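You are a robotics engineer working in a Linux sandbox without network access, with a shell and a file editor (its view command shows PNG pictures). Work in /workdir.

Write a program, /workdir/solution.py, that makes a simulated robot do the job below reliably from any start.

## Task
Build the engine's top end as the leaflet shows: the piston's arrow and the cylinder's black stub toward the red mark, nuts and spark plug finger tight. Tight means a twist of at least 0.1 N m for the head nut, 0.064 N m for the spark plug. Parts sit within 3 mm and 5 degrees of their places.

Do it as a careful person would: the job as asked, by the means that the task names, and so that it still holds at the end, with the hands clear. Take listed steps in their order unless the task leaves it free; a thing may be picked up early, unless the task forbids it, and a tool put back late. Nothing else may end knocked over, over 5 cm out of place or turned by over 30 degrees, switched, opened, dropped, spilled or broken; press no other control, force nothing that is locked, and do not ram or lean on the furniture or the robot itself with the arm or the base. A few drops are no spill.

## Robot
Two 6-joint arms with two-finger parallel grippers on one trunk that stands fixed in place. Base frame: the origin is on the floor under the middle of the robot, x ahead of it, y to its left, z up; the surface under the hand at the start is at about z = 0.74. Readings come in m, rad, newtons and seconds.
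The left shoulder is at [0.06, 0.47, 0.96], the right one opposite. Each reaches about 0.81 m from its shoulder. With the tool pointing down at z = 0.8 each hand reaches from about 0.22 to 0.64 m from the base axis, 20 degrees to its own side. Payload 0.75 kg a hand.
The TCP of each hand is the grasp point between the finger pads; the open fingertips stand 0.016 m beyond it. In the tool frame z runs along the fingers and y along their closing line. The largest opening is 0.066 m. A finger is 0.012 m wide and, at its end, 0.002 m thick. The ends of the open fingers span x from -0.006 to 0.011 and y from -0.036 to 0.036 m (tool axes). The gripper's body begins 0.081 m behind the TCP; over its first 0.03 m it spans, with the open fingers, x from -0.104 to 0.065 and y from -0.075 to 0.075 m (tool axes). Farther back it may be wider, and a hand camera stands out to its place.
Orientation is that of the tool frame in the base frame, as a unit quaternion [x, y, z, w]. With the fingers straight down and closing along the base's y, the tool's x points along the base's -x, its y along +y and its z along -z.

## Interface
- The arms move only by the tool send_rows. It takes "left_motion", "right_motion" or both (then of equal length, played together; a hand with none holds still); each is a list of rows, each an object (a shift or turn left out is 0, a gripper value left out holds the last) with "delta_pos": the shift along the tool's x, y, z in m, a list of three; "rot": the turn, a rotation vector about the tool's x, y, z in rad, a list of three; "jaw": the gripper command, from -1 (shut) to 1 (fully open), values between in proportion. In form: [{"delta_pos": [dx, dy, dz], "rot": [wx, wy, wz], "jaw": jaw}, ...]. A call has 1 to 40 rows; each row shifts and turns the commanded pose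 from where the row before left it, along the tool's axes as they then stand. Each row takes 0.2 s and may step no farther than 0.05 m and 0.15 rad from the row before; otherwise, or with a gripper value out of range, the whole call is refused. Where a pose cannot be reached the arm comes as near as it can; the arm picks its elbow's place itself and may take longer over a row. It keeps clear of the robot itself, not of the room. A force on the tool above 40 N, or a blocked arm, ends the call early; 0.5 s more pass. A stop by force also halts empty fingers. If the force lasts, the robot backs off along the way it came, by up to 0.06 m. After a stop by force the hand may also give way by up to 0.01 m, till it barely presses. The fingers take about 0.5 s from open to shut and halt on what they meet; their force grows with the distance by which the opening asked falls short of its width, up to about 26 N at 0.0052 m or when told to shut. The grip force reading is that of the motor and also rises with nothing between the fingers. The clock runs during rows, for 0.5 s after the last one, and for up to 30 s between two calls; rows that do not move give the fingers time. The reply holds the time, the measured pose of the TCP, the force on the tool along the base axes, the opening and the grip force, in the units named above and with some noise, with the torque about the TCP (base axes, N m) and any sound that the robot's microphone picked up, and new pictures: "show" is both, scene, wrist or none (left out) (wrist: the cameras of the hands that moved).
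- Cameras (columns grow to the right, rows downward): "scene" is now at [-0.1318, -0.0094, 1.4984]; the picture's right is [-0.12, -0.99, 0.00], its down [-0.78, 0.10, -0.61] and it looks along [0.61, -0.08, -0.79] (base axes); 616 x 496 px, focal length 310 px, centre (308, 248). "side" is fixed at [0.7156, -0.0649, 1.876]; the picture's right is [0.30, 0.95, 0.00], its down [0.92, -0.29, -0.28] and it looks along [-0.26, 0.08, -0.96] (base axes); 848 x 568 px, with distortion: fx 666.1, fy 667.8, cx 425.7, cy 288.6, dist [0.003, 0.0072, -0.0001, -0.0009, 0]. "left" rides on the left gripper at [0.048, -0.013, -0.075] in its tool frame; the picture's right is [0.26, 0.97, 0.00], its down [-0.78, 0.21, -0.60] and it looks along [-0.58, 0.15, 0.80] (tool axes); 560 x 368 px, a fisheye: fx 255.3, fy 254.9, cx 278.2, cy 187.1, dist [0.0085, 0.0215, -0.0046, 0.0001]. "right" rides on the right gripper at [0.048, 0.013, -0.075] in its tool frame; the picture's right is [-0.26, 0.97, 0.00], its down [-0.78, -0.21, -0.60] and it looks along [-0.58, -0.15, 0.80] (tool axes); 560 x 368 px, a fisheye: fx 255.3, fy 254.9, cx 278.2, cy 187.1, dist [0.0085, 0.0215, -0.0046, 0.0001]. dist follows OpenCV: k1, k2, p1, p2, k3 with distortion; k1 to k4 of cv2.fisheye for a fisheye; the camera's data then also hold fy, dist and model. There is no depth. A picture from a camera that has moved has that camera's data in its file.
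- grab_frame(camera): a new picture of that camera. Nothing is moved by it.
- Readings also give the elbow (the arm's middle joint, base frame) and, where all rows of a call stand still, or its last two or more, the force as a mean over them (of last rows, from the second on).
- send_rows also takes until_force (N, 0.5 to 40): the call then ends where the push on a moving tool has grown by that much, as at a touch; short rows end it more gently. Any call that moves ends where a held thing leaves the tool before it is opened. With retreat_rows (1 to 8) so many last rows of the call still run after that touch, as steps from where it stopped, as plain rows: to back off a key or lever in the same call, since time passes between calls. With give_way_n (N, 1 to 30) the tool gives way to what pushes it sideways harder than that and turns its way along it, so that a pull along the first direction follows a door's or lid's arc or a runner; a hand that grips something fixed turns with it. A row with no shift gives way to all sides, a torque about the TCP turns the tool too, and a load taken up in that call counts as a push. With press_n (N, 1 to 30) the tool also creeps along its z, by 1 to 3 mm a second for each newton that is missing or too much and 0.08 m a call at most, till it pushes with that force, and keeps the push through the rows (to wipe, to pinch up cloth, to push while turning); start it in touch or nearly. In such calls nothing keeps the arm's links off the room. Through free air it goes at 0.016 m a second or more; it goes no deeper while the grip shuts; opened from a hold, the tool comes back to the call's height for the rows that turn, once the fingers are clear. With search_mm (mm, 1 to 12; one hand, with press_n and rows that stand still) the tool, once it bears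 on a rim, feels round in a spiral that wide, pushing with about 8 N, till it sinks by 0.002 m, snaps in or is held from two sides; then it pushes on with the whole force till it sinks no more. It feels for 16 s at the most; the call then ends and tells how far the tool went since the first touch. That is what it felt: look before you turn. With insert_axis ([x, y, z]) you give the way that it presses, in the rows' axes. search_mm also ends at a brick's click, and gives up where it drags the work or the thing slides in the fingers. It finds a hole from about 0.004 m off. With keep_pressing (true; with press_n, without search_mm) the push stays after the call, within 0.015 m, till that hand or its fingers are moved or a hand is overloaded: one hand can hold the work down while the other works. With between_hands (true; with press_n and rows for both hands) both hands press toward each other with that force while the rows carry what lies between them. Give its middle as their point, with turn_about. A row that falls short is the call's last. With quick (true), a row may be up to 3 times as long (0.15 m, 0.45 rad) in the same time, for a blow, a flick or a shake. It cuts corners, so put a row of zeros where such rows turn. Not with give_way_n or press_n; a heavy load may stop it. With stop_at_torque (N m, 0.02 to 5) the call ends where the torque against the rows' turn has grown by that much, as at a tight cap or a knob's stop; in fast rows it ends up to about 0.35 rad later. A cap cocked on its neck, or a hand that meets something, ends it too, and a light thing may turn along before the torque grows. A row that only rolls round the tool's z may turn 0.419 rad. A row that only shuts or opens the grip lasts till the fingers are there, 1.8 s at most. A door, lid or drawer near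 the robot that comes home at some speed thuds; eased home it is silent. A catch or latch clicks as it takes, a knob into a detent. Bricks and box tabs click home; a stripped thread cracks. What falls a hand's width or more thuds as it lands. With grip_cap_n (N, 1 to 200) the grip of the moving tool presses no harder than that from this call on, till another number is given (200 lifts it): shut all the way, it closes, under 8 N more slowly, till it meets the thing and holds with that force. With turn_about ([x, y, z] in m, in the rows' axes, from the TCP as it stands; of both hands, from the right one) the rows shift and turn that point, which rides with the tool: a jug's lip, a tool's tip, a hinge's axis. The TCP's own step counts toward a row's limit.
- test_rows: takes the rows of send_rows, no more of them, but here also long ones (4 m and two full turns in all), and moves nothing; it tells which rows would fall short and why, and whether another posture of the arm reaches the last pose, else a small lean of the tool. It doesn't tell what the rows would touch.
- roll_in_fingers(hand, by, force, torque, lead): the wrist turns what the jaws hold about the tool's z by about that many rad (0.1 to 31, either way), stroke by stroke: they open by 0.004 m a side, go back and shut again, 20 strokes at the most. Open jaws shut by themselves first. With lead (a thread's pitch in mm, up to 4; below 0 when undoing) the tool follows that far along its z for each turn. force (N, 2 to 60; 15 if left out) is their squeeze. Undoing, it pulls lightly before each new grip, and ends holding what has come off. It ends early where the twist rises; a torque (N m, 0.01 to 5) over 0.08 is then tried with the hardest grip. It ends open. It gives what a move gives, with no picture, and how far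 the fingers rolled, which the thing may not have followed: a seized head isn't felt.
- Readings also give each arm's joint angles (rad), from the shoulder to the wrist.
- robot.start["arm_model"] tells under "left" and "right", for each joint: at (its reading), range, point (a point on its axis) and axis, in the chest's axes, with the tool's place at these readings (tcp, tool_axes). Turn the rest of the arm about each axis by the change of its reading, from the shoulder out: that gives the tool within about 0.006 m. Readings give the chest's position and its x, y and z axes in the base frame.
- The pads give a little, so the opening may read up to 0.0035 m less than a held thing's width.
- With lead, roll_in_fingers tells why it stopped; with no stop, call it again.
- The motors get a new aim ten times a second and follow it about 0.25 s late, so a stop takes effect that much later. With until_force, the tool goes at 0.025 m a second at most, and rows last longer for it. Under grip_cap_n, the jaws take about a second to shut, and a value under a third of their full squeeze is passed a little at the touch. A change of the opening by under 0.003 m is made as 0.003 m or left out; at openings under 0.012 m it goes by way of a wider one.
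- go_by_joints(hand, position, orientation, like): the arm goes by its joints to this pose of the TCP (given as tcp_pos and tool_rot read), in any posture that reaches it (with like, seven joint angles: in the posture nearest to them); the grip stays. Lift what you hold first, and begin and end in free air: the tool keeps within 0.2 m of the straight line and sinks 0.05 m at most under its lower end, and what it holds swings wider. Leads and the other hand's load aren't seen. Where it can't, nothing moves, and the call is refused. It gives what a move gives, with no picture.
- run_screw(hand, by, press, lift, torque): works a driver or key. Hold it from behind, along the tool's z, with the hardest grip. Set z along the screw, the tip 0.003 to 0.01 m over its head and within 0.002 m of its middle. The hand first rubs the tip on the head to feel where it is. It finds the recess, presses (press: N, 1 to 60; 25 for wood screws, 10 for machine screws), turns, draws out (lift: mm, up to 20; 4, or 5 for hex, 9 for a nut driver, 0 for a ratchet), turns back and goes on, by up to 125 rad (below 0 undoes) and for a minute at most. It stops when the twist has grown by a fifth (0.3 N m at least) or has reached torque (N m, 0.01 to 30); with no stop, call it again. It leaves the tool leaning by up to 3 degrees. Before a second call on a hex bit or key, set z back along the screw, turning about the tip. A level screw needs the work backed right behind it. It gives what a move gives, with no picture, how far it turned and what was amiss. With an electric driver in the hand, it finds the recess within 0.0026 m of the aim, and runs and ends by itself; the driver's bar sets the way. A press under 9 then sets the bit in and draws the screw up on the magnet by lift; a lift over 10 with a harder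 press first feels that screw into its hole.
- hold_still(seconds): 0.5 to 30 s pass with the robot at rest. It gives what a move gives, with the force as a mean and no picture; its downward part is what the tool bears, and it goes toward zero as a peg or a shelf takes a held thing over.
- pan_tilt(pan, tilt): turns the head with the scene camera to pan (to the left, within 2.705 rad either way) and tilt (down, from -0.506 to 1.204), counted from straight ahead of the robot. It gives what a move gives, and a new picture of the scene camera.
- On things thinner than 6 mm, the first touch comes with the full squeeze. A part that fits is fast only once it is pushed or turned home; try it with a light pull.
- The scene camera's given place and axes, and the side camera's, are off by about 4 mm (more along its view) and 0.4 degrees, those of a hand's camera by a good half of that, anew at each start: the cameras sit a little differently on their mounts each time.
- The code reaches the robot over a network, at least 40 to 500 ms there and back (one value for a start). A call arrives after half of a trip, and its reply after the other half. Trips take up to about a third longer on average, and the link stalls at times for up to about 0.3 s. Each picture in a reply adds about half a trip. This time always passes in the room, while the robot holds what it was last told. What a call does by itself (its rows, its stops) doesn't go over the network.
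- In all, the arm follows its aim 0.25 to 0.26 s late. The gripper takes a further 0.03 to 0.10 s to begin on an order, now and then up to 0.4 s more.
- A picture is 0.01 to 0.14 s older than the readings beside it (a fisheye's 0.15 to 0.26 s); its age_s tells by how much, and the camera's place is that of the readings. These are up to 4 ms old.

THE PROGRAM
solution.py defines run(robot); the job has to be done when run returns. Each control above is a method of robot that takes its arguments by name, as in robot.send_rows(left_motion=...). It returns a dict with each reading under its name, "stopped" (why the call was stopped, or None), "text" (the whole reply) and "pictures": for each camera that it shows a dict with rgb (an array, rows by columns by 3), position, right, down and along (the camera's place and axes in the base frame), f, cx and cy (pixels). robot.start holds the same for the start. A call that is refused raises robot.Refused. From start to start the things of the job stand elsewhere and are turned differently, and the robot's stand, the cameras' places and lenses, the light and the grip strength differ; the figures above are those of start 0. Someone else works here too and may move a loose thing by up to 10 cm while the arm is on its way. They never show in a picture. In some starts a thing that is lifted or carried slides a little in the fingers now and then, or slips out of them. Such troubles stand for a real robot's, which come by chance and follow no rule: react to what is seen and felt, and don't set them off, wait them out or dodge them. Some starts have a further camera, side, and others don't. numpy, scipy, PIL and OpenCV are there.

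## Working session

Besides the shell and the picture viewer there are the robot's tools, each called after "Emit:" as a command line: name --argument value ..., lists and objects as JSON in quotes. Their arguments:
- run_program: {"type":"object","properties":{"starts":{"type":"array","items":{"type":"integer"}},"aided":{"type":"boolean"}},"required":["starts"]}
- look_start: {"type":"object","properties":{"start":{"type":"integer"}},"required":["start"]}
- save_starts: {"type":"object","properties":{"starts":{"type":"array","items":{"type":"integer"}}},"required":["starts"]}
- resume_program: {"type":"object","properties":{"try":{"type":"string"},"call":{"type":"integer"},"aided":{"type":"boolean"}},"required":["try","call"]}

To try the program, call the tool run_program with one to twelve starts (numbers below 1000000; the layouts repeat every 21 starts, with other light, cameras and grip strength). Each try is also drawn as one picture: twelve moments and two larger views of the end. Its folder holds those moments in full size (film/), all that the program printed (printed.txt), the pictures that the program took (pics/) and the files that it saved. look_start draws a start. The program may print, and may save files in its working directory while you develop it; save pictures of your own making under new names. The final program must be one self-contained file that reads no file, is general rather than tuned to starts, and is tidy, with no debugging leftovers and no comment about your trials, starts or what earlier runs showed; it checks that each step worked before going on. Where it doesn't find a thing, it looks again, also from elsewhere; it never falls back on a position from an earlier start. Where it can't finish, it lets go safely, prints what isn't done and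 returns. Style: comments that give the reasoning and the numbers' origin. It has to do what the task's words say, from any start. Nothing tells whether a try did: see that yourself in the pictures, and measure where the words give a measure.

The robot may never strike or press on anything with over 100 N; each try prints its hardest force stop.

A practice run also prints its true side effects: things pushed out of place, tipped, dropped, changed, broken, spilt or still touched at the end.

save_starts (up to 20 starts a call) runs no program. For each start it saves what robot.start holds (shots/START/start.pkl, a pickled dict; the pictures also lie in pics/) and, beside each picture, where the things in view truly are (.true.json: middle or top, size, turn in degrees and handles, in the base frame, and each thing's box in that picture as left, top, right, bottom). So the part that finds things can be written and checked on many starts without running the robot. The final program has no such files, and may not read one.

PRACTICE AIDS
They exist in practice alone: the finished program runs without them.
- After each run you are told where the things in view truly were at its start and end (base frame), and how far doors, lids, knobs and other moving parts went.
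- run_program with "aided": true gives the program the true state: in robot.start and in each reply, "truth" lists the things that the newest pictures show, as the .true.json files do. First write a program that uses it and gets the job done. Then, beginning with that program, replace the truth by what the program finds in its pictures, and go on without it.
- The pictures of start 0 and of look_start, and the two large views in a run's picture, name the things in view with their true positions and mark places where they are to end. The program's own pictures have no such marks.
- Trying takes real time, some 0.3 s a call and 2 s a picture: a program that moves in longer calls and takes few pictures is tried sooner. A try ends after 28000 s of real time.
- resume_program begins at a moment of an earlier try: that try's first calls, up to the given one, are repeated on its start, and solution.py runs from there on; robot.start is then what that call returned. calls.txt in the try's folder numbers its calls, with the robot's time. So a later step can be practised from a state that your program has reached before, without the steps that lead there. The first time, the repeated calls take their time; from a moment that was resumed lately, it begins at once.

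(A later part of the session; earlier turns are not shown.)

```bash
cd /workdir && cat src/k_find*
```

```text
# ----------------------------------------------------------------------------------------------
# Finding things: the fixtures with the head's camera, the parts with those of the hands.
# ----------------------------------------------------------------------------------------------

HEAD_DOUBT = doubt(np.array([4, 4, 8]), 0.45)       # of the head's camera, as the interface tells
HEAD_POSES = [(0.0, 0.95), (-0.25, 1.0), (0.2, 0.85)]       # pan and tilt for further looks
WALL = Shape().prism(box(2000, 100, at=(0, -50)), 0, 1500, edges='').done()
SURE = 2                # the highest trust


def flat_doubt(mm, deg):
    """Of a thing that stands flat on the table."""
    return doubt(np.array([mm, mm, 0.3]), np.array([0.1, 0.1, deg]))


def all_round(marks, offset):
    """Poses on the table that have their point `offset` (mm) under one of the marks."""
    return [T for x, y, _ in marks for T in pose((x, y, TABLE), spun(6)) @ pose(-np.r_[offset, 0] * MM)]


def nearest(poses, T):
    """The one of these poses that is turned least from T."""
    return poses[np.einsum('nij,ij->n', poses[:, :3, :3], T[:3, :3]).argmax()]


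def apart(part, T, turns):
    """By how far, and by what angle, a part is from a pose, or from the nearest of its turns."""
    T = nearest(T @ turns, part.T)
    return norm(carry(T, part.shape.middle) - part.middle), norm(change_between(T, part.T)[3:])


class Finder(Rig):
    def __init__(self, robot):
        super().__init__(robot)
        self.head_camera = Frame(self.belief, np.eye(4), HEAD_DOUBT)
        self.bounds = None      # the least and the most x and y at which parts may lie

    def park(self, arm):
        if norm(arm.true_q - self.home(arm)) > 0.1:
            self.travel(arm, self.home(arm))

    def open_hand(self, arm):
        """Wide open, the fingers hide least from the hand's camera."""
        if arm.opening < FULL_OPENING - 0.006:
            if self.gaps(arm, arm.true_q[None], FULL_OPENING)[0] < 0.008:
                self.park(arm)
            self.jaw(arm, FULL_OPENING)

    # -- The fixtures ----------------------------------------------------------------------------

    def survey(self):
        """Finds what stands on the table from the head; what is missing is looked for anew."""
        for arm in self.arms:
            self.park(arm)
        for turned in [None] + HEAD_POSES:
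            reply = (self.robot.grab_frame(camera='scene') if turned is None
                     else self.robot.pan_tilt(pan=turned[0], tilt=turned[1]))
            self.read_overview(View(reply['pictures']['scene']))
            if all(thing.trust for thing in self.fixtures):
                return
        if not self.engine.trust:
            raise Trouble("the engine isn't to be seen")

    def read_overview(self, view):
        view.camera = self.head_camera
        view.camera.set(view.told, HEAD_DOUBT)
        if self.engine.trust:
            self.track(view, self.engine, 0.35)
        else:
            red, green, blue = np.moveaxis(view.soft, 2, 0)
            marks = [view.on_level(pixels.mean(0), TABLE + PLATE * MM)
                     for pixels in blobs((red > 1.9 * green) & (green < 1.45 * blue) & (red > 60), 6)]
            marks = [mark for mark in marks if 0.25 < mark[0] < 0.75 and abs(mark[1]) < 0.5]
            if not self.find_fixture(view, self.engine, all_round(marks, (71.5, 0)), 2):
                return
            self.find_table(view)
        if not self.leaflet.trust:
            # It stands behind the engine, and faces the robot.
            guesses = [pose((self.engine.T[0, 3] + x, y, TABLE), rz(a * DEG))
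                       for x in np.arange(0.12, 0.4, 0.03)
                       for y in np.arange(-0.3, 0.5, 0.05) for a in range(-30, 31, 5)]
            self.find_fixture(view, self.leaflet, guesses, 8, 1)
        for board, gasket in zip(self.boards, (BASE_GASKET, HEAD_GASKET)):
            if not board.trust:
                self.arrange(view)
                marks = Tints(view, self.bounds, self.engine.T).peaks(gasket)
                self.find_fixture(view, board, all_round(marks, GASKET_REST), 3)

    def find_fixture(self, view, thing, guesses, reach, spread=0):
        """Takes the best of these poses on the table, if its edges fit."""
        self.arrange(view, [thing])
        found = view.scan(thing.shape, [inv(view.T) @ T for T in guesses], reach, spread)
        fits = [view.fit(thing.shape, T, flat_doubt(10, 5), width=1.7) for _, T in found[:8]]
        best = max(fits, key=lambda fit: fit.score * min(fit.count, 150), default=None)
        if best is not None and best.score > 0.4:
            T = view.T @ best.T
            thing.set(pose((*T[:2, 3], TABLE), rz(heading(T[:3, 0]))), flat_doubt(12, 3))
            thing.trust = SURE * self.track(view, thing, 0.35).good
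        note('fixture', len(guesses), best and best.score, best and best.count, thing.T[:3, 3], heading(thing.T[:3, 0]) / DEG, thing.trust)  #D
        return thing.trust

    def find_table(self, view):
        """The table's near edge and, with the wall beside it, its right edge.  The floor under it
        takes on its hue, but is only half as red.  Its rim is wooden too, and seems to lie up to
        20 mm farther out.  It is 1.2 m wide, and no hand reaches beyond x = 0.78."""
        view.T = view.camera.T
        red, _, wood = hues(view)
        top = cv2.blur(red, (3, 3)) > 0.75 * np.percentile(red[wood], 75)
        places = view.on_level(max(blobs(top, 1), key=len), TABLE)
        near = np.percentile(places[np.abs(places[:, 1]) < 0.4, 0], 0.3)
        right = np.percentile(places[:, 1], 0.1)
        self.bounds = np.array([(near + 0.02, right + 0.02), (0.78, min(right + 1.16, 0.5))])
        self.room.append((WALL, pose((0.5, right, 0))))

    def calibrate(self, arm):
        """Looks at the engine from several sides, which shows the errors of the arm's joints."""
        target = carry(self.engine.T, np.array([(*stud, z) for stud in STUDS for z in (20, 100, 170)]) * MM)
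        rays, good = [], 0
        for distance, slope in ((0.3, 50), (0.24, 35), (0.24, 65), (0.22, 45), (0.3, 55), (0.26, 40)):
            view = good < 4 and self.look_from(arm, target, distance, slope, rays)
            if view:
                rays.append(view.camera.T[:3, 2])
                good += self.track(view, self.engine).good
        self.park(arm)
        if good < 2:
            raise Trouble("the %s hand's camera doesn't make out the engine" % arm.side)

    # -- The parts -------------------------------------------------------------------------------

    def adopt(self, view, part, fit):
        part.set(view.T @ fit.T, doubt_at(LYING_DOUBT, pose(-part.shape.middle)))
        self.accept(view, part, fit)
        part.trust = 1

    def over_engine(self, part):
        place = carry(inv(self.engine.T), part.middle)
        return norm(place[:2]) < 0.075 and place[2] > (DECK - 5) * MM

    def tints(self, view, height=None):
        """The colours in a hand's picture, on the table or at a height over the engine."""
        arm = view.camera.parent
        view.blank(view.covered([(arm.shape, inv(arm.camera.local))], 2))
        self.arrange(view, self.loose + self.boards)
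        bounds = self.bounds if height is None else self.engine.T[:2, 3] + np.array([[-0.07], [0.07]])
        return Tints(view, bounds, self.engine.T, height)

    def glance(self, view, chief=None):
        """Checks the loose parts that are in plain sight, and looks for those that are missing.
        The part `chief` is told afresh where it is thought to lie; that fit is returned."""
        for thing in [self.engine] + self.boards:
            if thing.trust:
                thing.loosen(flat_doubt(1, 0.3) * (thing is not self.engine))
                self.track(view, thing)
        tints, told = self.tints(view), None
        if self.boards[1].trust:
            tints.take(PLUG_RING, inv(view.T) @ self.boards[1].T)       # it looks much like a nut
        for part in self.loose:
            if part is not chief:
                if tints.in_sight(part.shape, inv(view.T) @ part.T):
                    part.trust = min(part.trust + (1 if self.track(view, part).good else -1), SURE)
                if part.trust:
                    tints.take(part.shape, inv(view.T) @ part.T)
        if chief is not None:
            round_it = self.tints(view, chief.middle[2]) if self.over_engine(chief) else tints
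            told = round_it.recognise(chief.kind, chief.middle, 0.85)       # it may stand before another
            if told.surplus > -GRACE:
                tints.take(chief.shape, told.T)
        for kind in PROOF:
            missing = [part for part in self.parts if part.kind is kind and not part.trust]
            missing.sort(key=lambda part: -part.grace)
            for place in tints.peaks(kind) if missing else ():
                # The plug's body passes for the pin, which belongs on the other board.
                doubtful = (kind is PIN and not self.part(PLUG).trust
                            and norm(place - self.boards[0].middle) > 0.2)
                if missing and not doubtful and norm(place - view.T[:3, 3]) < SIGHT:
                    fit = tints.recognise(kind, place)
                    if fit.surplus + missing[0].grace > 0:
                        self.adopt(view, missing[0], fit)
                        note('  spotted', view.pic.get('name'), kind.name, '%.2f' % fit.score, truth_off(self, missing[0]))  #D
                        tints.take(missing.pop(0).shape, fit.T)
        return told

    def cover(self, arm, q, cells, blocking=()):
        """How well, from 0 to 1, the hand's camera sees each cell of the table from each posture."""
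        cameras = tool_pose(arm.side, q) @ arm.camera.local
        local = carry(inv(cameras), cells)
        distance = np.linalg.norm(local, axis=2)
        quality = ramp(SIGHT - distance, 0, 0.12) * arm.lens.shows(arm.lens.pixel(local))
        # At slopes under 40 degrees things hide each other.
        quality *= cameras[:, None, 2, 3] - TABLE > np.sin(40 * DEG) * distance
        for shape, T in blocking:
            for row, camera in zip(quality, cameras):
                row[shape.hides(carry(inv(T), camera[:3, 3]), carry(inv(T), cells), 0.004)] = 0
        return quality

    def outlooks(self, arm):
        """Postures with the hand 0.2 m over the table, clear of anything that may lie there."""
        places = [np.array([x, y, TABLE + 0.2]) for x in np.arange(0.22, 0.66, 0.07)
                  for y in np.arange(-0.54, 0.5, 0.08)]
        q = joints_for(arm.side, np.array([
            pose(p, rz(heading(p - SHOULDER[arm.side]) + a * DEG) @ ry(-pitch * DEG) @ DOWN)
            for p in places for a in (-50, 0, 50) for pitch in (-10, 15, 35)]))
        q = q[arm.strain(q) < 2.5]
        return q[clearance(arm.side, q, FULL_OPENING, self.obstacles(arm, other_arm=False)) > 0.025]

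    def search(self, wanted, pictures):
        """Looks over the table until these parts are found, first round where they last were.
        Each picture is taken from where most of what is still unseen is in sight."""
        if all(part.trust for part in wanted):
            return
        x, y = np.meshgrid(*(np.arange(a, b, 0.02) for a, b in self.bounds.T))
        cells = np.c_[x.ravel(), y.ravel(), np.full(x.size, TABLE + 0.015)]
        # Parts are laid out round the engine, and moved or dropped by 0.1 m at most.
        unseen = np.exp(-(np.linalg.norm(cells - self.engine.T[:3, 3], axis=1) / 0.5) ** 2)
        for part in wanted:
            unseen += 10 * (np.linalg.norm((cells - part.middle)[:, :2], axis=1) < 0.13) * (not part.trust)
        postures = {arm: self.outlooks(arm) for arm in self.arms if arm.held is None}
        # By chance, a second search looks from other places than the first.
        qualities = {arm: self.cover(arm, q, cells) * RANDOM.uniform(0.7, 1, (len(q), 1))
                     for arm, q in postures.items()}
        last = None
        for _ in range(pictures):
            tall, options = [(t.shape, t.T) for t in self.things if t.shape.high[2] > 0.03], []
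            for arm, quality in qualities.items():
                few = np.argsort(-quality @ unseen)[:30]
                quality[few] = np.minimum(quality[few], self.cover(arm, postures[arm][few], cells, tall))
                options += [(quality[k] @ unseen * (1 if arm is last else 0.6), arm, k) for k in few]
            _, last, k = max(options, key=lambda option: option[0])
            self.park(self.other(last))
            self.open_hand(last)
            self.travel(last, postures[last][k])
            self.glance(*self.shoot(last))
            if all(part.trust for part in wanted):
                return
            unseen *= 1 - 0.8 * qualities[last][k]
            qualities[last][k] *= 0.3

    def look_from(self, arm, points, distance, slope, unlike):
        """A picture of these points, or None if the hand can't get a look at them."""
        cost, q = self.vantage(arm, points, distance, slope * DEG, unlike)
        if np.isfinite(cost):
            self.travel(arm, q)
            return self.shoot(arm)[0]

    def looker(self, points, distance):
        """The free hand that can best look at these points; the other gets out of its way."""
        arm = min((arm for arm in self.arms if arm.held is None),
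                  key=lambda arm: 4 * norm(points.mean(0) - SHOULDER[arm.side])
                  + self.vantage(arm, points, distance, 55 * DEG)[0])
        self.park(self.other(arm))
        self.open_hand(arm)
        return arm

    def search_engine(self, part):
        """Looks for a lost part on the engine, at all heights from the studs' ends to the deck."""
        ends = carry(self.engine.T, np.array([(*stud, STUD_TOP) for stud in STUDS]) * MM)
        arm, rays = self.looker(ends, 0.2), []
        for slope in (65, 50, 75):
            view = not part.trust and self.look_from(arm, ends, 0.2, slope, rays)
            if view:
                rays.append(view.camera.T[:3, 2])
                self.track(view, self.engine, 0.38)
                fits, highest = [], STUD_TOP * MM + min(part.shape.middle[2], 0.027)
                for height in TABLE + np.arange(highest, DECK * MM, -0.0132):
                    tints = self.tints(view, height)
                    fits += [tints.recognise(part.kind, place) for place in tints.peaks(part.kind)[:2]]
                best = max(fits, key=lambda fit: fit.surplus, default=None)
                note('  on engine', view.pic.get('name'), part.kind.name, np.array([f.surplus for f in fits]), best and best.count and carry(inv(self.engine.T) @ view.T, best.T[:3, 3]) / MM)  #D
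                if best is not None and best.surplus + part.grace > 0:
                    self.adopt(view, part, best)

    def inspect(self, part):
        """Looks closely from different sides, until two looks agree on how a part lies.  One of
        them has to prove what it is; the other may fall a little short of that."""
        kind, distance = part.kind, 0.115 + part.shape.radius * 1.2
        arm = self.looker(carry(part.T, kind.skin), distance)
        turns = pose(R=spun(180)) if kind in EVIDENCE else kind.turns
        rays, misses, agreeing = [], 0, []
        for slope in (55, 45, 65, 40, 55, 70):
            view = misses < 3 and self.look_from(arm, carry(part.T, kind.skin), distance, slope, rays[-2:])
            if not view:
                break
            rays.append(unit(part.middle - view.camera.T[:3, 3]))
            fit = self.glance(view, part)
            note('  inspect', view.pic.get('name'), kind.name, '%.2f' % fit.score, '%+.2f' % fit.surplus, fit.count and np.array(apart(part, view.T @ fit.T, turns)) / [MM, DEG])  #D
            if fit.surplus < -GRACE:
                misses += 1
                continue
            shift, angle = apart(part, view.T @ fit.T, turns)
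            agreeing = agreeing * (shift < 0.008 and angle < 35 * DEG) + [fit.surplus]
            if len(agreeing) > 1 and max(agreeing) + part.grace > 0 and self.track(view, part).good:
                part.trust, part.grace = SURE, 0.0
                return self.refine(arm, part, view)
            self.adopt(view, part, fit)
        part.trust = 0

    def facing(self, view, part):
        """Above 0 if a part faces the way that it is believed to, and below if it is turned round."""
        self.arrange(view, [part])
        return EVIDENCE[part.kind](view, inv(view.T) @ part.T)

    def refine(self, arm, part, view):
        """Makes sure of what a part's edges hardly show."""
        up = part.T[2, :3]
        if part.kind is NUT and up[2] > np.cos(12 * DEG):
            # It stands on its flange, and so is more level than any picture can tell.
            self.belief.tell(part, np.eye(6)[3:5], [-up[1], up[0]], [0.002] * 2)
        if part.kind in GASKETS and up[2] > np.cos(3 * DEG):
            # So does a gasket that has fallen flat on the table or on a board.
            for below in np.array([TABLE, TABLE + BOARD * MM]) - part.T[2, 3]:
                if abs(below) < 2.5 * MM:
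                    self.belief.tell(part, np.eye(6)[2:5], [below, -up[1], up[0]], [0.2 * MM, 0.002, 0.002])
        if part.kind is PISTON and self.facing(view, part) < -0.2:
            part.set(part.T @ HALF_TURN, doubt(0.7, 2))
        if part.kind is CYLINDER:
            T, evidence = part.T, self.facing(view, part)
            end = np.sign((SHOULDER[arm.side] - part.middle) @ T[:3, 0])
            for end, slope in ((end, 65), (-end, 65), (end, 45), (-end, 45), (end, 80)):
                points = carry(T, np.array([(end * x, 0, 21) for x in (45, 58)]) * MM)
                # Seen from across its length, the stub stands out from the body.
                lengthwise = [3 * T[:3, 0], -3 * T[:3, 0]]
                view = abs(evidence) < 0.8 and self.look_from(arm, points, 0.16, slope, lengthwise)
                if view:
                    self.track(view, part)
                    evidence += self.facing(view, part)
                    note('stub', view.pic.get('name'), end, evidence, truth_off(self, part))  #D
            if evidence < 0:
                part.set(part.T @ HALF_TURN, doubt(0.7, 0.5))
            part.evidence = abs(evidence)

    def locate(self, part):
        """Finds out just how a loose part lies now, wherever it has got to."""
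        for _ in range(4):
            # The tall parts are wanted too, for the hand is to come down among them.
            self.search([part] + [self.part(kind) for kind in (CYLINDER, PISTON, HEAD)], 18)
            if not part.trust and self.over_engine(part):
                self.search_engine(part)
            if not part.trust:
                # It may have been taken for another part, so all are looked for anew.
                for other in self.loose:
                    other.trust = 0
                self.search(self.parts, 18)
            if part.trust:
                self.inspect(part)
            if part.trust:
                return
            part.grace = min(part.grace + GRACE / 3, GRACE)
        raise Trouble("the %s isn't to be found" % part.kind.name)
```

```bash
cd /workdir && cat src/p_job*
```

```text
# ----------------------------------------------------------------------------------------------
# Assembling.  Seats and targets are poses of a part in the engine's frame.
# ----------------------------------------------------------------------------------------------

PISTON_RADIUS, PIN_HALF = 17.7 * MM, 16 * MM
# Where a part catches on a rim, it is tried so far to each side (mm) of where it seems to belong.
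SEARCH = [(0, 0), (0, 0), (0, 0.9), (0, -0.9), (0.9, 0), (-0.9, 0)]
SEATED_DOUBT = doubt(np.array([1, 1, 3]), np.array([4, 4, 2]))


class Assembler(Handler):
    def goal_costs(self, arm, part, seats, way_in):
        """For each seat and grip: the cost of bringing a part there along the vector `way_in`, and
        of letting go of it.  Of a part that is held, only that grip counts."""
        held = arm.held is part
        tools = self.engine.T @ seats[:, None] @ (inv(part.local)[None] if held else part.kind.grips)
        tools, back = tools.reshape(-1, 1, 4, 4), -self.engine.T[:3, :3] @ way_in
        widths = np.tile([arm.width] if held else part.kind.widths, len(seats))
        obstacles = self.obstacles(arm, [part], other_arm=False)
        # The gaps come out too small beside edges, so a grip that is already made gets some grace.
        needed = -2.5 * MM if held else 0.5 * MM
        costs = posture_costs(arm, shifted(tools, np.outer([1, 0.6, 0.3, 0], back)), widths, obstacles,
                              needed=needed, weight=part.kind.weight)
        costs += 0.5 * posture_costs(arm, tools @ APPROACH, widths + RELEASE, obstacles,
                                     needed=needed - 2 * MM)
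        return costs.reshape(len(seats), -1)

    def bring(self, arm, part, seats, way_in, sights, then=()):
        """Fetches a part and holds it before the best of its seats, which it returns.  The other
        hand's camera is set to watch the points `sights` of the engine."""
        if arm.held is not part:
            self.fetch(part, arm, self.goal_costs(arm, part, seats, way_in).min(0) + part.kind.costs)
        self.check_hold(arm, self.shoot(arm))
        costs = self.goal_costs(arm, part, seats, way_in)[:, 0]
        note('bring', part.kind.name, costs.min())  #D
        if np.isinf(costs.min()):
            self.put_away(arm)
            raise Trouble("the %s can't reach its place as it is held" % part.kind.name)
        seat = seats[costs.argmin()]
        goal = joints_for(arm.side, self.holding_at(arm, shifted(seat, -way_in)))
        if self.gaps(arm, goal[None])[0] < 0.015:
            self.park(self.other(arm))
        self.travel(arm, goal)
        tool = self.holding_at(arm, seat)
        way = [shifted(tool, -share * self.engine.T[:3, :3] @ way_in) for share in (0.6, 0)]
        self.watch(arm, sights, way + [tool @ APPROACH[-1]] + [self.holding_at(arm, seat @ T) for T in then])
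        views, grasp = self.look_at_work(arm), arm.grasp
        self.check_hold(arm, views)
        self.check_facing(part, views)
        self.check_swing(arm, grasp)
        arm.way_out = self.holding_at(arm, shifted(seat, -way_in))
        return seat

    def check_swing(self, arm, grasp):
        """The way to the seat was planned for this grasp, and is no longer clear for a very different one."""
        if norm(change_between(grasp, arm.grasp)[3:]) > 12 * DEG:
            raise Trouble('the %s has swung round in the fingers' % arm.held.kind.name)

    def watch(self, arm, sights, poses):
        """Sets the other hand to look at these points of the engine, out of the way of the poses
        that the working hand is to go through."""
        helper = self.other(arm)
        busy = [body for q in joints_for(arm.side, np.array(poses)) for body in arm.body(q)]
        self.open_hand(helper)
        cost, q = self.vantage(helper, carry(self.engine.T, sights), 0.15, 25 * DEG, avoid=busy)
        if np.isinf(cost):
            return self.park(helper)        # the working hand's own camera will do
        self.travel(helper, q)

    def look_at_work(self, arm):
        views = self.shoot(arm, self.other(arm))
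        for view in views:
            self.track(view, self.engine, 0.38)
        self.track(views[1], arm, 0.55)
        return views

    def sighted(self, view, part):
        """Measures a part on the engine.  A gasket has the outline of what it lies on, so if it is
        in doubt its colour must be there too; the pin's few edges are spoilt by glare."""
        if part.kind in GASKETS and part.trust < SURE:
            self.arrange(view, [part])
            T = inv(view.T) @ part.T
            face = view.pixel(carry(T, GASKET_FACE[view.sees(carry(T, GASKET_FACE + 2.5 * MM * Z), 1 * MM)]))
            tint = Tints(view, self.bounds, self.engine.T).maps[part.kind.colour].astype(np.float32)
            note('  colour', view.pic.get('name'), len(face), len(face) and sample(tint, face).mean())  #D
            if len(face) < 20 or sample(tint, face).mean() < 0.3:
                return False
        return self.track(view, part, 0.33 if part.kind is PIN else 0.4).good

    def examine(self, arm, part):
        """The pictures in which a part on the engine is seen, from other places if need be."""
        views = [view for view in self.look_at_work(arm) if self.sighted(view, part)]
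        rays = []
        for slope in (35, 15, 55):
            if views:
                break
            self.park(self.other(arm))
            self.open_hand(arm)
            view = self.look_from(arm, carry(part.T, part.kind.skin), 0.115 + part.shape.radius, slope, rays)
            if view:
                rays.append(view.camera.T[:3, 2])
                self.track(view, self.engine, 0.38)
                views = [view] * self.sighted(view, part)
        return views

    def check_facing(self, part, views):
        """Notes it if the stub or the arrow points the other way.  Dark fingers behind the stub may
        mislead, so these pictures have to outweigh what was seen on the table."""
        if part.kind in EVIDENCE:  #D
            note('facing check', [self.facing(view, part) for view in views])  #D
        if part.kind in EVIDENCE and part.evidence + sum(self.facing(view, part) for view in views) < -0.4:
            part.local, part.evidence = part.local @ HALF_TURN, 0.0
            if part.parent in self.arms:
                part.parent.grasp = part.parent.grasp @ HALF_TURN
            raise Trouble('the %s is the wrong way round' % part.kind.name)

    def confirm(self, arm, part, seat, shift, angle):
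        """Makes sure that a part that was let go is within this shift and angle of its seat."""
        views = self.examine(arm, part)
        if not views:
            part.set(part.T, LYING_DOUBT)
            part.trust = 0
            raise Trouble("the %s isn't to be seen on the engine" % part.kind.name)
        self.check_facing(part, views)
        off = apart(part, self.engine.T @ seat, part.kind.turns)
        note('placed', mmdeg(change_between(seat, part.local)), truth_off(self, part))  #D
        if off[0] > shift or off[1] > angle:
            raise Trouble('the %s is %.1f mm and %.0f degrees off its seat'
                          % (part.kind.name, off[0] / MM, off[1] / DEG))

    def fell_into_place(self, arm, part, seat):
        """Whether a part that was lost over the engine has come to rest on its seat."""
        if part.trust or not self.over_engine(part):
            return False
        if part.kind in (*GASKETS, CYLINDER, HEAD):
            # On the studs' ends, right over its seat, it might pass for seated.
            self.search_engine(part)
            if part.trust and apart(part, self.engine.T @ seat, part.kind.turns)[0] > 0.008:
                return False
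        lost = part.T
        seat = inv(self.engine.T) @ nearest(self.engine.T @ seat @ part.kind.turns, lost)
        part.set(seat, SEATED_DOUBT, self.engine)
        part.trust = 1
        part.trust = SURE if self.examine(arm, part) else 0
        if not part.trust:
            part.set(lost, LYING_DOUBT)
        return part.trust > 0

    def holding_at(self, arm, target):
        """The tool's pose that puts the held part at a target."""
        return self.engine.T @ target @ inv(arm.held.local)

    def short_of(self, part, target):
        """The shift that would still take a part to a target."""
        return target[:3, 3] - (inv(self.engine.T) @ part.T)[:3, 3]

    def align(self, arm, target, toward, point=np.zeros(3)):
        """Holds the part at a target in free air, once the pictures agree that it is there."""
        part = arm.held
        for _ in range(4):
            self.settle(arm, self.holding_at(arm, target), self.engine.T[:3, :3] @ toward,
                        point=carry(part.local, point), tries=4)
            self.check_hold(arm, self.look_at_work(arm))
            miss = carry(target, point) - carry(inv(self.engine.T) @ part.T, point)
            note('align', mmdeg(change_between(self.engine.T @ target, part.T)), truth_off(self, part))  #D
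            if norm(miss - 0.6 * toward * (miss @ toward)) < 0.8 * MM:
                return

    def enter(self, arm, entry, toward, depth, point=np.zeros(3)):
        """Takes the held part past the pose `entry`, where it meets its guides, and `depth` in."""
        part, side = arm.held, np.cross(Y if toward[2] else Z, toward)
        for a, b in SEARCH:
            target = shifted(entry, (a * side + b * np.cross(toward, side)) * MM)
            self.align(arm, shifted(target, -0.004 * toward), toward, point)
            self.slide(arm, self.holding_at(arm, shifted(target, depth * toward)))
            short = self.short_of(part, shifted(target, depth * toward)) @ toward
            if short < 0.45 * depth:
                # The readings alone can't tell entering from sliding in the fingers.
                self.check_hold(arm, self.look_at_work(arm))
                short = self.short_of(part, shifted(target, depth * toward)) @ toward
            note('enter', part.kind.name, (a, b), 'short', short / MM, mmdeg(change_between(self.engine.T @ entry, part.T)), truth_off(self, part))  #D
            if short < 0.45 * depth:
                return
            self.slide(arm, shifted(arm.T, self.engine.T[:3, :3] @ toward * -0.008))
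        raise Trouble("the %s doesn't go in" % part.kind.name)

    def advance(self, arm, target, toward):
        """Takes the held part on along its guides; if it sticks it is pressed harder, and then
        tried a little to each side."""
        part, ahead, side = arm.held, self.engine.T[:3, :3] @ toward, np.cross(Y if toward[2] else Z, toward)
        for force, (a, b) in zip((0, 0, 3, 6, 4, 4, 4, 4), SEARCH[:2] + SEARCH):
            aside = (a * side + b * np.cross(toward, side)) * MM
            while True:
                before = self.short_of(part, target) @ toward
                step = min(before, 0.02)
                stage = shifted(target, aside + (step - before) * toward)
                self.slide(arm, self.holding_at(arm, stage), force * ahead)
                short = self.short_of(part, target) @ toward
                note('advance F', force, a, b, mmdeg(change_between(self.engine.T @ target, part.T)))  #D
                if short < 1.2 * MM or before - short < 0.4 * step:
                    break
            if short < 1.2 * MM or force:
                self.check_hold(arm, self.look_at_work(arm))
                if self.short_of(part, target) @ toward < 2.3 * MM:
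                    return
            if force > 3:
                self.slide(arm, shifted(arm.T, -0.004 * ahead))
        raise Trouble('the %s sticks on its way in' % part.kind.name)

    def stack(self, part, seat_mm, entry_mm, drop_mm):
        """Puts a part on from above: it meets its guides at the height `entry_mm`, and is let go
        `drop_mm` over its seat."""
        arm, seat, rise = self.right, pose(seat_mm * MM * Z), (STUD_TOP + 12 - seat_mm - drop_mm) * MM
        if not self.fell_into_place(arm, part, seat):
            sights = np.array([(*stud, z) for stud in STUDS for z in (entry_mm - 10, entry_mm)]) * MM
            low = self.bring(arm, part, shifted(seat, drop_mm * MM * Z) @ part.kind.turns, -rise * Z, sights)
            seat = shifted(low, -drop_mm * MM * Z)
            self.settle(arm, arm.way_out, -Z, 2 * MM, tries=3)
            grasp = arm.grasp
            self.enter(arm, shifted(seat, (entry_mm - seat_mm) * MM * Z), -Z, 0.008)
            try:
                self.check_swing(arm, grasp)
                self.advance(arm, low, -Z)
            except Trouble:
                if part.kind in GASKETS and arm.held is part:
                    # It is on the studs and may well drop home; if not, it gets a better grip.
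                    self.let_go(arm, part.T, LYING_DOUBT)
                    part.trust = 0
                raise
            note('sunk', mmdeg(change_between(self.engine.T @ seat, part.T)), truth_off(self, part))  #D
            self.let_go(arm, seat, SEATED_DOUBT, self.engine)
        # A gasket may hang on the studs; the next part takes it down.
        self.confirm(arm, part, seat, *((0.012, 15 * DEG) if part.kind in GASKETS else (2.8 * MM, 4.5 * DEG)))

    def fit_pin(self, pin, piston):
        """From the robot's side: as far as the fingers can follow it, then on with their tips."""
        arm = self.left
        toward = Y * np.sign(self.engine.T[0, 1])
        home = pose(EYE * MM * Z, rz(np.pi / 2))
        started = shifted(home, -0.0175 * toward)
        if pin.parent is not self.engine and not self.fell_into_place(arm, pin, started):
            sights = np.array([(x, -20 * toward[1], EYE + z) for x in (-5, 5) for z in (-5, 5)]) * MM
            low = self.bring(arm, pin, started @ PIN.turns, 0.032 * toward, sights)
            for view in self.look_at_work(arm):
                self.track(view, piston)
            hole = carry(piston.local, PIN_HOLE * MM * Z - PISTON_RADIUS * toward)
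            note('hole', hole / MM, mmdeg(change_between(pose((0, 0, (EYE - PIN_HOLE) * MM)), piston.local)))  #D
            nose, R = PIN_HALF * toward, low[:3, :3]
            self.enter(arm, pose(hole - nose, R), toward, 0.007, nose @ R)
            self.advance(arm, low, toward)
            note('pin in', mmdeg(change_between(self.engine.T @ low, pin.T)), truth_off(self, pin), truth_off(self, piston))  #D
            self.let_go(arm, low, doubt(1.5, 2), self.engine)
            self.confirm(arm, pin, low, 0.008, 12 * DEG)
        self.push_pin(arm, pin, toward)
        pin.set(home, doubt(1, 1), self.engine)
        # A pin that had missed the rod's eye would have lifted the piston out of this pose.
        piston.loosen(doubt(0.7, 1))
        seen = self.examine(arm, piston)
        note('pushed', truth_off(self, pin), truth_off(self, piston))  #D
        if not seen:
            raise Trouble("the piston isn't to be seen on its rod")

    def push_pin(self, arm, pin, toward):
        """Pushes with a corner of the shut fingers, which follows the pin into the piston's hole."""
< truncated lines 266-290 >
...rner[k])) @ ahead
            note('push', force, (last - carry(arm.T, corner[k])) / MM)  #D
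            if short < 0.8 * MM:
                break
        self.back_off(arm)
        # The pin is 3.4 mm shorter than the piston is wide, and has to end within it.
        if short > 1.5 * MM:
            pin.set(shifted(pose(EYE * MM * Z, rz(np.pi / 2)), -short * toward), doubt(2, 1), self.engine)
            raise Trouble("the pin doesn't go home")


# ----------------------------------------------------------------------------------------------
# Threads.  So far from its shoulder the hand can't stand upright, so it leans and swings round
# the thread's axis, stroke by stroke.
# ----------------------------------------------------------------------------------------------

HEADINGS = -np.arange(0, 360, 10) * DEG     # clockwise, as the threads run
PITCH = 1.25 * MM
SWING_ROOM = 0.009      # the fingers stand so much wider than the flats while they swing back
# When the part is tight, its corners force the fingers apart; against their full squeeze that
# takes about 0.3 N m, well over what is asked and no more than fingers can do.
CAM = 0.7 * MM


def arc(first, last, step=7.5 * DEG):
    return np.linspace(first, last, max(round(abs(first - last) / step), 1) + 1)[1:]


class Screwer(Assembler):
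    def stroke_costs(self, arm, part, places, grips, widths):
        """For strokes of a sixth and of a third of a turn, each first heading and each grip: the
        cost of turning a part at these places."""
        tools = np.stack([self.engine.T @ T @ pose(R=rz(HEADINGS))[:, None] @ grips for T in places], 2)
        openings = np.tile(widths + SWING_ROOM, len(HEADINGS))
        costs = posture_costs(arm, tools.reshape(-1, len(places), 4, 4), openings,
                              self.obstacles(arm, [part], other_arm=False), needed=-1 * MM)
        costs = costs.reshape(len(HEADINGS), -1)
        q = joints_for(arm.side, tools[:, :, 0])
        costs[np.abs(np.roll(q, -1, 0) - q).max(2) > 0.6] = np.inf
        return np.array([np.max([np.roll(costs, -k, 0) for k in range(steps + 1)], axis=0) + extra
                         for steps, extra in ((6, 1.5), (12, 0.0))])

    def swing_rows(self, arm, tools, pace):
        return arm.rows_along(joints_for(arm.side, np.array(tools)), pace)

    def start_thread(self, arm, part, top):
        """Sets a part on its thread and gives it a first turn; a light pull shows if it has taken."""
        kind = part.kind
        if arm.held is not part:
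            costs = self.stroke_costs(arm, part, [top], kind.grips, kind.widths)
            self.fetch(part, arm, costs.min((0, 1)) + kind.costs)
        self.check_hold(arm, self.shoot(arm))
        costs = self.stroke_costs(arm, part, [top], inv(part.local)[None], np.array([arm.width]))
        if np.isinf(costs.min()):
            self.put_away(arm)
            raise Trouble("the %s can't be turned as it is held" % kind.name)
        long, k, _ = np.unravel_index(costs.argmin(), costs.shape)
        note('first stroke', costs.min(), long, HEADINGS[k] / DEG)  #D
        entry, turns = top @ pose(R=rz(HEADINGS[k])), pose(R=rz(arc(0, -60 * DEG * (1 + long))))
        sights = top[:3, 3] + np.outer([-0.003, 0.003, 0.012], Z) + 0.012 * Y
        self.bring(arm, part, entry[None], -0.025 * Z, sights, turns[3::4])
        for a, b in SEARCH:
            target = shifted(entry, np.array([a, b, 0]) * MM)
            self.align(arm, shifted(target, 0.004 * Z), -Z)
            low = shifted(target, -0.005 * Z)
            self.slide(arm, self.holding_at(arm, low))
            note('set on', mmdeg(change_between(self.engine.T @ entry, part.T)))  #D
            self.send({arm: self.swing_rows(arm, self.holding_at(arm, low @ turns), 0.6) + [{}]})
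            note('turned', mmdeg(change_between(self.engine.T @ entry, part.T)), arm.opening)  #D
            self.slide(arm, self.holding_at(arm, shifted(entry, 0.005 * Z) @ turns[-1]))
            self.check_hold(arm, self.look_at_work(arm))
            note('pulled', mmdeg(change_between(self.engine.T @ entry, part.T)), truth_off(self, part), arm.opening)  #D
            seen = inv(self.engine.T) @ part.T
            if seen[2, 3] < top[2, 3] + 1 * MM and norm((seen - top)[:2, 3]) < 2.5 * MM:
                return self.let_go(arm, pose(np.r_[top[:2, 3], seen[2, 3]], rz(heading(seen[:3, 0]))),
                                   doubt(np.array([0.4, 0.4, 1]), np.array([0.5, 0.5, 3])), self.engine)
            self.slide(arm, shifted(arm.T, 0.004 * Z))
            way_back = self.holding_at(arm, shifted(entry, 0.009 * Z) @ turns[::-1])
            self.send({arm: self.swing_rows(arm, way_back, 0.6)})
        self.back_off(arm)
        self.put_away(arm)
        raise Trouble("the %s's thread doesn't take" % kind.name)

    def run_down(self, arm, part, seat, height):
        """Turns a part down its thread by its flats, at this height on it, until it is tight."""
        kind, width = part.kind, part.kind.widths[0]
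        options = np.array([g[0] for g in grips([(0, 0, height)], [0], PITCHES, 2, 0)])
        ends = [pose(part.local[:3, 3]), seat]
        costs = self.stroke_costs(arm, part, ends, options, np.full(len(options), width))
        if np.isinf(costs.min()):
            raise Trouble('no room to turn the %s' % kind.name)
        long, k, g = np.unravel_index(costs.argmin(), costs.shape)
        note('strokes', costs.min(), long, HEADINGS[k] / DEG, grip_name(options[g]))  #D
        first, last = HEADINGS[k], HEADINGS[k] - (1 + long) * 60 * DEG

        def tool(angle, down=0.0):
            return self.engine.T @ pose(np.r_[seat[:2, 3], part.local[2, 3] - down], rz(angle)) @ options[g]

        def flats_at():
            return first + 12 * DEG - (first + 12 * DEG - heading(part.local[:3, 0])) % (60 * DEG)

        start, poses = flats_at(), np.array([tool(a) for a in np.linspace(first, last, 5)])
        self.jaw(arm, width + SWING_ROOM)
        if self.gaps(arm, joints_for(arm.side, poses @ APPROACH[-1])).min() < 0.015:
            self.park(self.other(arm))
        self.travel(arm, joints_for(arm.side, tool(start) @ APPROACH[-1]))
        self.watch(arm, part.local[:3, 3] + np.outer([0, 0.006, 0.012], Z) + 0.012 * Y, poses)
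        arm.way_out = arm.T
        self.settle(arm, tool(start) @ APPROACH[1], tool(start)[:3, 2], 1 * MM)
        for view in self.look_at_work(arm):
            self.track(view, part)
        self.settle(arm, tool(start), tool(start)[:3, 2], 1 * MM, tries=3)
        free, cammed = [], 0
        for stroke in range(60):
            # Near the seat the opening is read every 15 degrees, before a corner can get through.
            left = part.local[2, 3] - seat[2, 3]
            rows, at, twists, least, forced = [{'jaw': -1.0}], start, [], np.inf, False
            log = []  #D
            for stop in arc(start, last, 15 * DEG) if left < 1.8 * MM or cammed else [last]:
                rows += self.swing_rows(arm, [tool(a, 0.5 * MM) for a in arc(at, stop)], 1.0)
                ended = self.send({arm: rows}, grip_cap_n=200)
                rows, at, least = [], stop, min(least, arm.opening)
                twists.append(arm.torque @ arm.T[:3, 2] / arm.T[2, 2])
                log.append('%.1f/%.2f' % (arm.opening / MM, twists[-1]))  #D
                astray = norm(change_between(tool(at), arm.T)[:2]) > 4 * MM
                spread = arm.opening > min(least, width - PAD_GIVE + 0.3 * MM) + CAM
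                forced = spread or astray or not ended
                if forced:
                    break
            if least < width - 0.004:
                self.jaw(arm, width + SWING_ROOM)
                part.set(shifted(part.T, -part.local[2, 3] * Z), LYING_DOUBT)
                part.trust, arm.way_out = 0, tool(at) @ APPROACH[-1]
                raise Trouble("the %s isn't on its thread" % kind.name)
            note('stroke', stroke, ' '.join(log), 'end', mmdeg(change_between(tool(at), arm.T)), 'left %.1f' % (left / MM), 'FORCED' * int(forced), truth_off(self, part)[:34])  #D
            twist = max(twists) - np.median(free or [0])
            free += twists * (not forced)
            down = 0 if forced else (start - at) / (2 * np.pi) * PITCH
            part.local = pose(np.r_[seat[:2, 3], max(part.local[2, 3] - down, seat[2, 3] - 0.5 * MM)], rz(at))
            part.loosen(doubt(np.array([0.02, 0.02, 0.2 + forced]), np.array([0.1, 0.1, 2 + 10 * forced])))
            ajar = [{'jaw': jaw_value(width + SWING_ROOM)}]
            if forced:
                self.relax(arm)
                self.send({arm: ajar})
                arm.way_out = tool(at) @ APPROACH[-1]
                self.back_off(arm)
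                for view in self.look_at_work(arm):
                    self.track(view, part)
                left = part.local[2, 3] - seat[2, 3]
                cammed += spread or left < 2 * MM
                note('forced', twist, cammed, mmdeg(change_between(seat, part.local)), truth_off(self, part))  #D
                # Friction blurs the twist by up to 0.07 N m, so where it reads less than 0.1 beyond
                # that, the part has to withstand three grips.  A crossed thread binds 6 mm higher.
                if (left < 2 * MM and twist > (0.17 if spread else 0.35)) or (left < 3.5 * MM and cammed > 2):
                    return
                if cammed > 4:
                    raise Trouble('the %s binds on its thread' % kind.name)
                start = flats_at()
                self.travel(arm, joints_for(arm.side, tool(start) @ APPROACH[-1]))
                arm.way_out = arm.T
                self.settle(arm, tool(start), tool(start)[:3, 2], 1 * MM, tries=3)
                continue
            start, back = first, [tool(a) for a in arc(last, first)]
            rows = ajar + self.swing_rows(arm, back[:-1], 1.0) + self.swing_rows(arm, back[-1:], 0.4)
            self.send({arm: rows + [{}]})
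            arm.aim = arm.aim - 0.5 * (arm.meant - arm.true_q)
            if stroke % 4 == 0:
                for view in self.look_at_work(arm):
                    self.track(view, part)
            if norm(change_between(tool(first), arm.T)[:3]) > 2 * MM:
                self.slide(arm, tool(first))
        raise Trouble('the %s never gets tight' % kind.name)

    def screw(self, part, at, top_mm, seat_mm, height_mm):
        # Fingers that slid off in the pull have left the part where it should be.
        started = pose(np.r_[at, top_mm - 2] * MM, rz(heading((inv(self.engine.T) @ part.T)[:3, 0])))
        if part.parent is not self.engine and not self.fell_into_place(self.right, part, started):
            self.start_thread(self.right, part, pose(np.r_[at, top_mm] * MM))
        self.run_down(self.right, part, pose(np.r_[at, seat_mm] * MM), height_mm)


# ----------------------------------------------------------------------------------------------
# The job, in the leaflet's order.
# ----------------------------------------------------------------------------------------------

ATTEMPTS = 6
HEAD_SEAT = DECK + 2 * SHEET + 54
# Where parts may be: all over the table, as high as the cylinder stands on a board.
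CLUTTER = Shape().prism(box(800, 1400, at=(580, 0)), 0, BOARD + 54, edges='').done()


class Job(Screwer):
    def get_ready(self):
        """Until the parts are found, the arms keep above all the places where one might be."""
        self.survey()
        self.room.append((CLUTTER, pose(TABLE * Z)))
        try:
            for arm in self.arms:
                self.calibrate(arm)
            self.search(self.parts, 16)
        finally:
            self.room.pop()

    def fit_nut(self, stud):
        """Goes on with the nut that is in hand or on this stud, or else takes the handiest."""
        def cost(nut):
            here = norm(carry(inv(self.engine.T), nut.middle)[:2] / MM - stud) < 15
            if nut.parent is self.engine:
                return -2 if here else np.inf
            if nut.parent is not None or here:
                return -1
            reach, toppled = norm(nut.middle - SHOULDER['right']), nut.T[2, 2] < 0.8
            return abs(reach - 0.45) + 0.2 * toppled + (not nut.trust)
        nut = min((part for part in self.parts if part.kind is NUT), key=cost)
        self.screw(nut, stud, STUD_TOP, HEAD_SEAT + HEAD_TOP, 13)

    def steps(self):
        """The gaskets and the piston drop their last few mm, for the fingers can't follow them to
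        the deck; the others are pressed home.  The nuts are tightened crosswise."""
        part = self.part
        return [
            ('finding the parts', self.get_ready),
            ('the base gasket', lambda: self.stack(part(BASE_GASKET), DECK, STUD_TOP, 8)),
            ('the piston', lambda: self.stack(part(PISTON), EYE - PIN_HOLE, EYE + 8.6, 4.5)),
            ('the wrist pin', lambda: self.fit_pin(part(PIN), part(PISTON))),
            ('the cylinder', lambda: self.stack(part(CYLINDER), DECK + SHEET, STUD_TOP, -1)),
            ('the head gasket', lambda: self.stack(part(HEAD_GASKET), HEAD_SEAT - SHEET, STUD_TOP, 8)),
            ('the head', lambda: self.stack(part(HEAD), HEAD_SEAT, STUD_TOP, -1)),
            *(('head nut %d' % n, lambda k=k: self.fit_nut(STUDS[k])) for n, k in enumerate((0, 3, 1, 2), 1)),
            ('the spark plug', lambda: self.screw(part(PLUG), (0, 0), HEAD_SEAT + BOSS,
                                                  HEAD_SEAT + BOSS - PLUG_THREAD, 23))]

    def attempt(self, step, attempts=ATTEMPTS):
        """Tries a step until it works; each new try begins clear of the work, and the fourth with
        empty hands.  A ValueError is a choice with nothing to choose from, or a fit without a solution."""
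        for tried in range(attempts):
            try:
                for arm in self.arms:
                    self.back_off(arm)
                for arm in self.arms:
                    if tried == 3 and arm.held is not None:
                        self.clear_off(arm)
                step()
                return True
            except (Trouble, ValueError, self.robot.Refused) as trouble:
                print('trouble:', trouble)
                note('TROUBLE', repr(trouble), [(f.name, f.lineno) for f in traceback.extract_tb(trouble.__traceback__)[-5:]] * (not isinstance(trouble, Trouble)))  #D
        return False

    def clear_off(self, arm):
        if arm.held is not None:
            self.put_away(arm)
        if arm.held is not None:
            self.put_away(arm, anywhere=True)
        self.park(arm)

    def run(self):
        steps = self.steps()
        while steps and self.attempt(steps[0][1]):
            print('done:', steps.pop(0)[0])
        for arm in self.arms:
            self.attempt(lambda: self.clear_off(arm), 3)
        if steps:
            print('not done:', ', '.join(name for name, _ in steps))


def run(robot):
    Job(robot).run()
```

```bash
cd /workdir && d=$(ls -d runs/035_start1021); cat $d/printed.txt; tail -n 5 $d/calls.txt | cut -c1-250; grep -n "roll_in" $d/calls.txt | tail -n 8 | cut -c1-250; ls $d $d/pics | tail -n 5
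```

```text
done: finding the parts
done: the base gasket
done: the piston
done: the wrist pin
done: the cylinder
done: the head gasket
trouble: the head is 1.4 mm and 5 degrees off its seat
done: the head
done: head nut 1
done: head nut 2
done: head nut 3
done: head nut 4
trouble: the plug isn't on its thread
trouble: the line is out of reach
trouble: the plug isn't to be found
trouble: the plug isn't to be found
trouble: the plug isn't to be found
trouble: the plug isn't to be found
not done: the spark plug
2194 5889.3 s send_rows
2195 5890.2 s send_rows
2196 5893.2 s send_rows
2197 5894.1 s send_rows
2198 5896.6 s send_rows
987_right.png
992_left.json
992_left.png
992_right.json
992_right.png
```

```bash
cd /workdir && d=runs/035_start1021; ls $d; ls $d/pics/*.png | xargs -n1 basename | sort -n | tail -n 200 | tr '\n' ' '; head -n 3 $d/calls.txt; cat $d/pics/992_left.json; wc -l $d/calls.txt
```

```text
calls.txt
film
film.png
pics
printed.txt
solution.py
1846_right.png 1848_right.png 1850_right.png 1852_right.png 1854_right.png 1856_right.png 1858_right.png 1861_right.png 1863_right.png 1865_right.png 1868_left.png 1870_left.png 1872_left.png 1874_left.png 1876_left.png 1878_left.png 1881_right.png 1883_right.png 1885_right.png 1887_right.png 1890_left.png 1893_right.png 1895_right.png 1897_right.png 1899_right.png 1901_right.png 1904_right.png 1907_left.png 1909_left.png 1911_left.png 1913_left.png 1915_left.png 1918_right.png 1920_right.png 1922_right.png 1924_right.png 1926_right.png 1928_right.png 1930_right.png 1932_right.png 1934_right.png 1936_right.png 1938_right.png 1940_right.png 1942_right.png 1944_right.png 1946_right.png 1949_left.png 1951_left.png 1953_left.png 1955_left.png 1958_right.png 1961_right.png 1963_right.png 1965_right.png 1967_right.png 1969_right.png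 1971_right.png 1973_right.png 1975_right.png 1977_right.png 1979_right.png 1982_left.png 1984_left.png 1986_left.png 1988_left.png 1990_left.png 1992_left.png 1995_right.png 1997_right.png 1999_right.png 2001_right.png 2003_right.png 2005_right.png 2007_right.png 2009_right.png 2011_right.png 2013_right.png 2015_right.png 2017_right.png 2020_left.png 2022_left.png 2024_left.png 2027_right.png 2029_right.png 2031_right.png 2033_right.png 2035_right.png 2037_right.png 2040_left.png 2042_left.png 2044_left.png 2047_right.png 2049_right.png 2051_right.png 2053_right.png 2055_right.png 2057_right.png 2059_right.png 2062_left.png 2064_left.png 2066_left.png 2068_left.png 2072_right.png 2074_right.png 2076_right.png 2078_right.png 2081_left.png 2083_left.png 2085_left.png 2088_right.png 2090_right.png 2092_right.png 2094_right.png 2096_right.png 2099_left.png 2101_left.png 2103_left.png 2106_right.png 2108_right.png 2110_right.png 2112_right.png 2114_right.png 2117_left.png 2119_left.png 2121_left.png 2123_left.png 2125_left.png 2128_right.png 2130_right.png 2132_right.png 2134_right.png 2136_right.png 2138_right.png 2140_right.png 2142_right.png 2144_right.png 2147_left.png 2149_left.png 2151_left.png 2153_left.png 2155_left.png 2157_left.png 2160_right.png 2162_right.png 2164_right.png 2167_left.png 2169_left.png 2172_right.png 2174_right.png 2176_right.png 2178_right.png 2181_right.png 2183_right.png 2185_right.png 2189_left.png 2191_left.png 2193_left.png 2196_right.png 2198_right.png 2200_right.png 2202_right.png 2204_right.png 2206_right.png 2208_right.png 2210_right.png 2212_right.png 2214_right.png 2216_right.png 2219_left.png 2221_left.png 2223_left.png 2225_left.png 2228_right.png 2230_right.png 2232_right.png 2234_right.png 2236_right.png 2239_left.png 2241_left.png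 2243_left.png 2245_left.png 2247_left.png 2249_left.png 2252_right.png 2254_right.png 2256_right.png 2258_right.png 2260_right.png 2262_right.png 2265_left.png 2267_left.png 2269_left.png 2271_left.png 2273_left.png 2276_right.png 2278_right.png 2280_right.png 2282_right.png 2284_right.png 1 3.0 s send_rows
2 5.1 s send_rows
3 5.4 s grab_frame
{"position": [0.4766, 0.141, 0.9411], "right": [0.9832, 0.0674, -0.1698], "down": [0.1737, -0.0577, 0.9831], "along": [0.0565, -0.996, -0.0684], "f": 255.3, "cx": 278.2, "cy": 187.1, "fy": 254.9, "dist": [0.0085, 0.0215, -0.0046, 0.0001], "model": "fisheye", "age_s": 0.187}2198 runs/035_start1021/calls.txt
```

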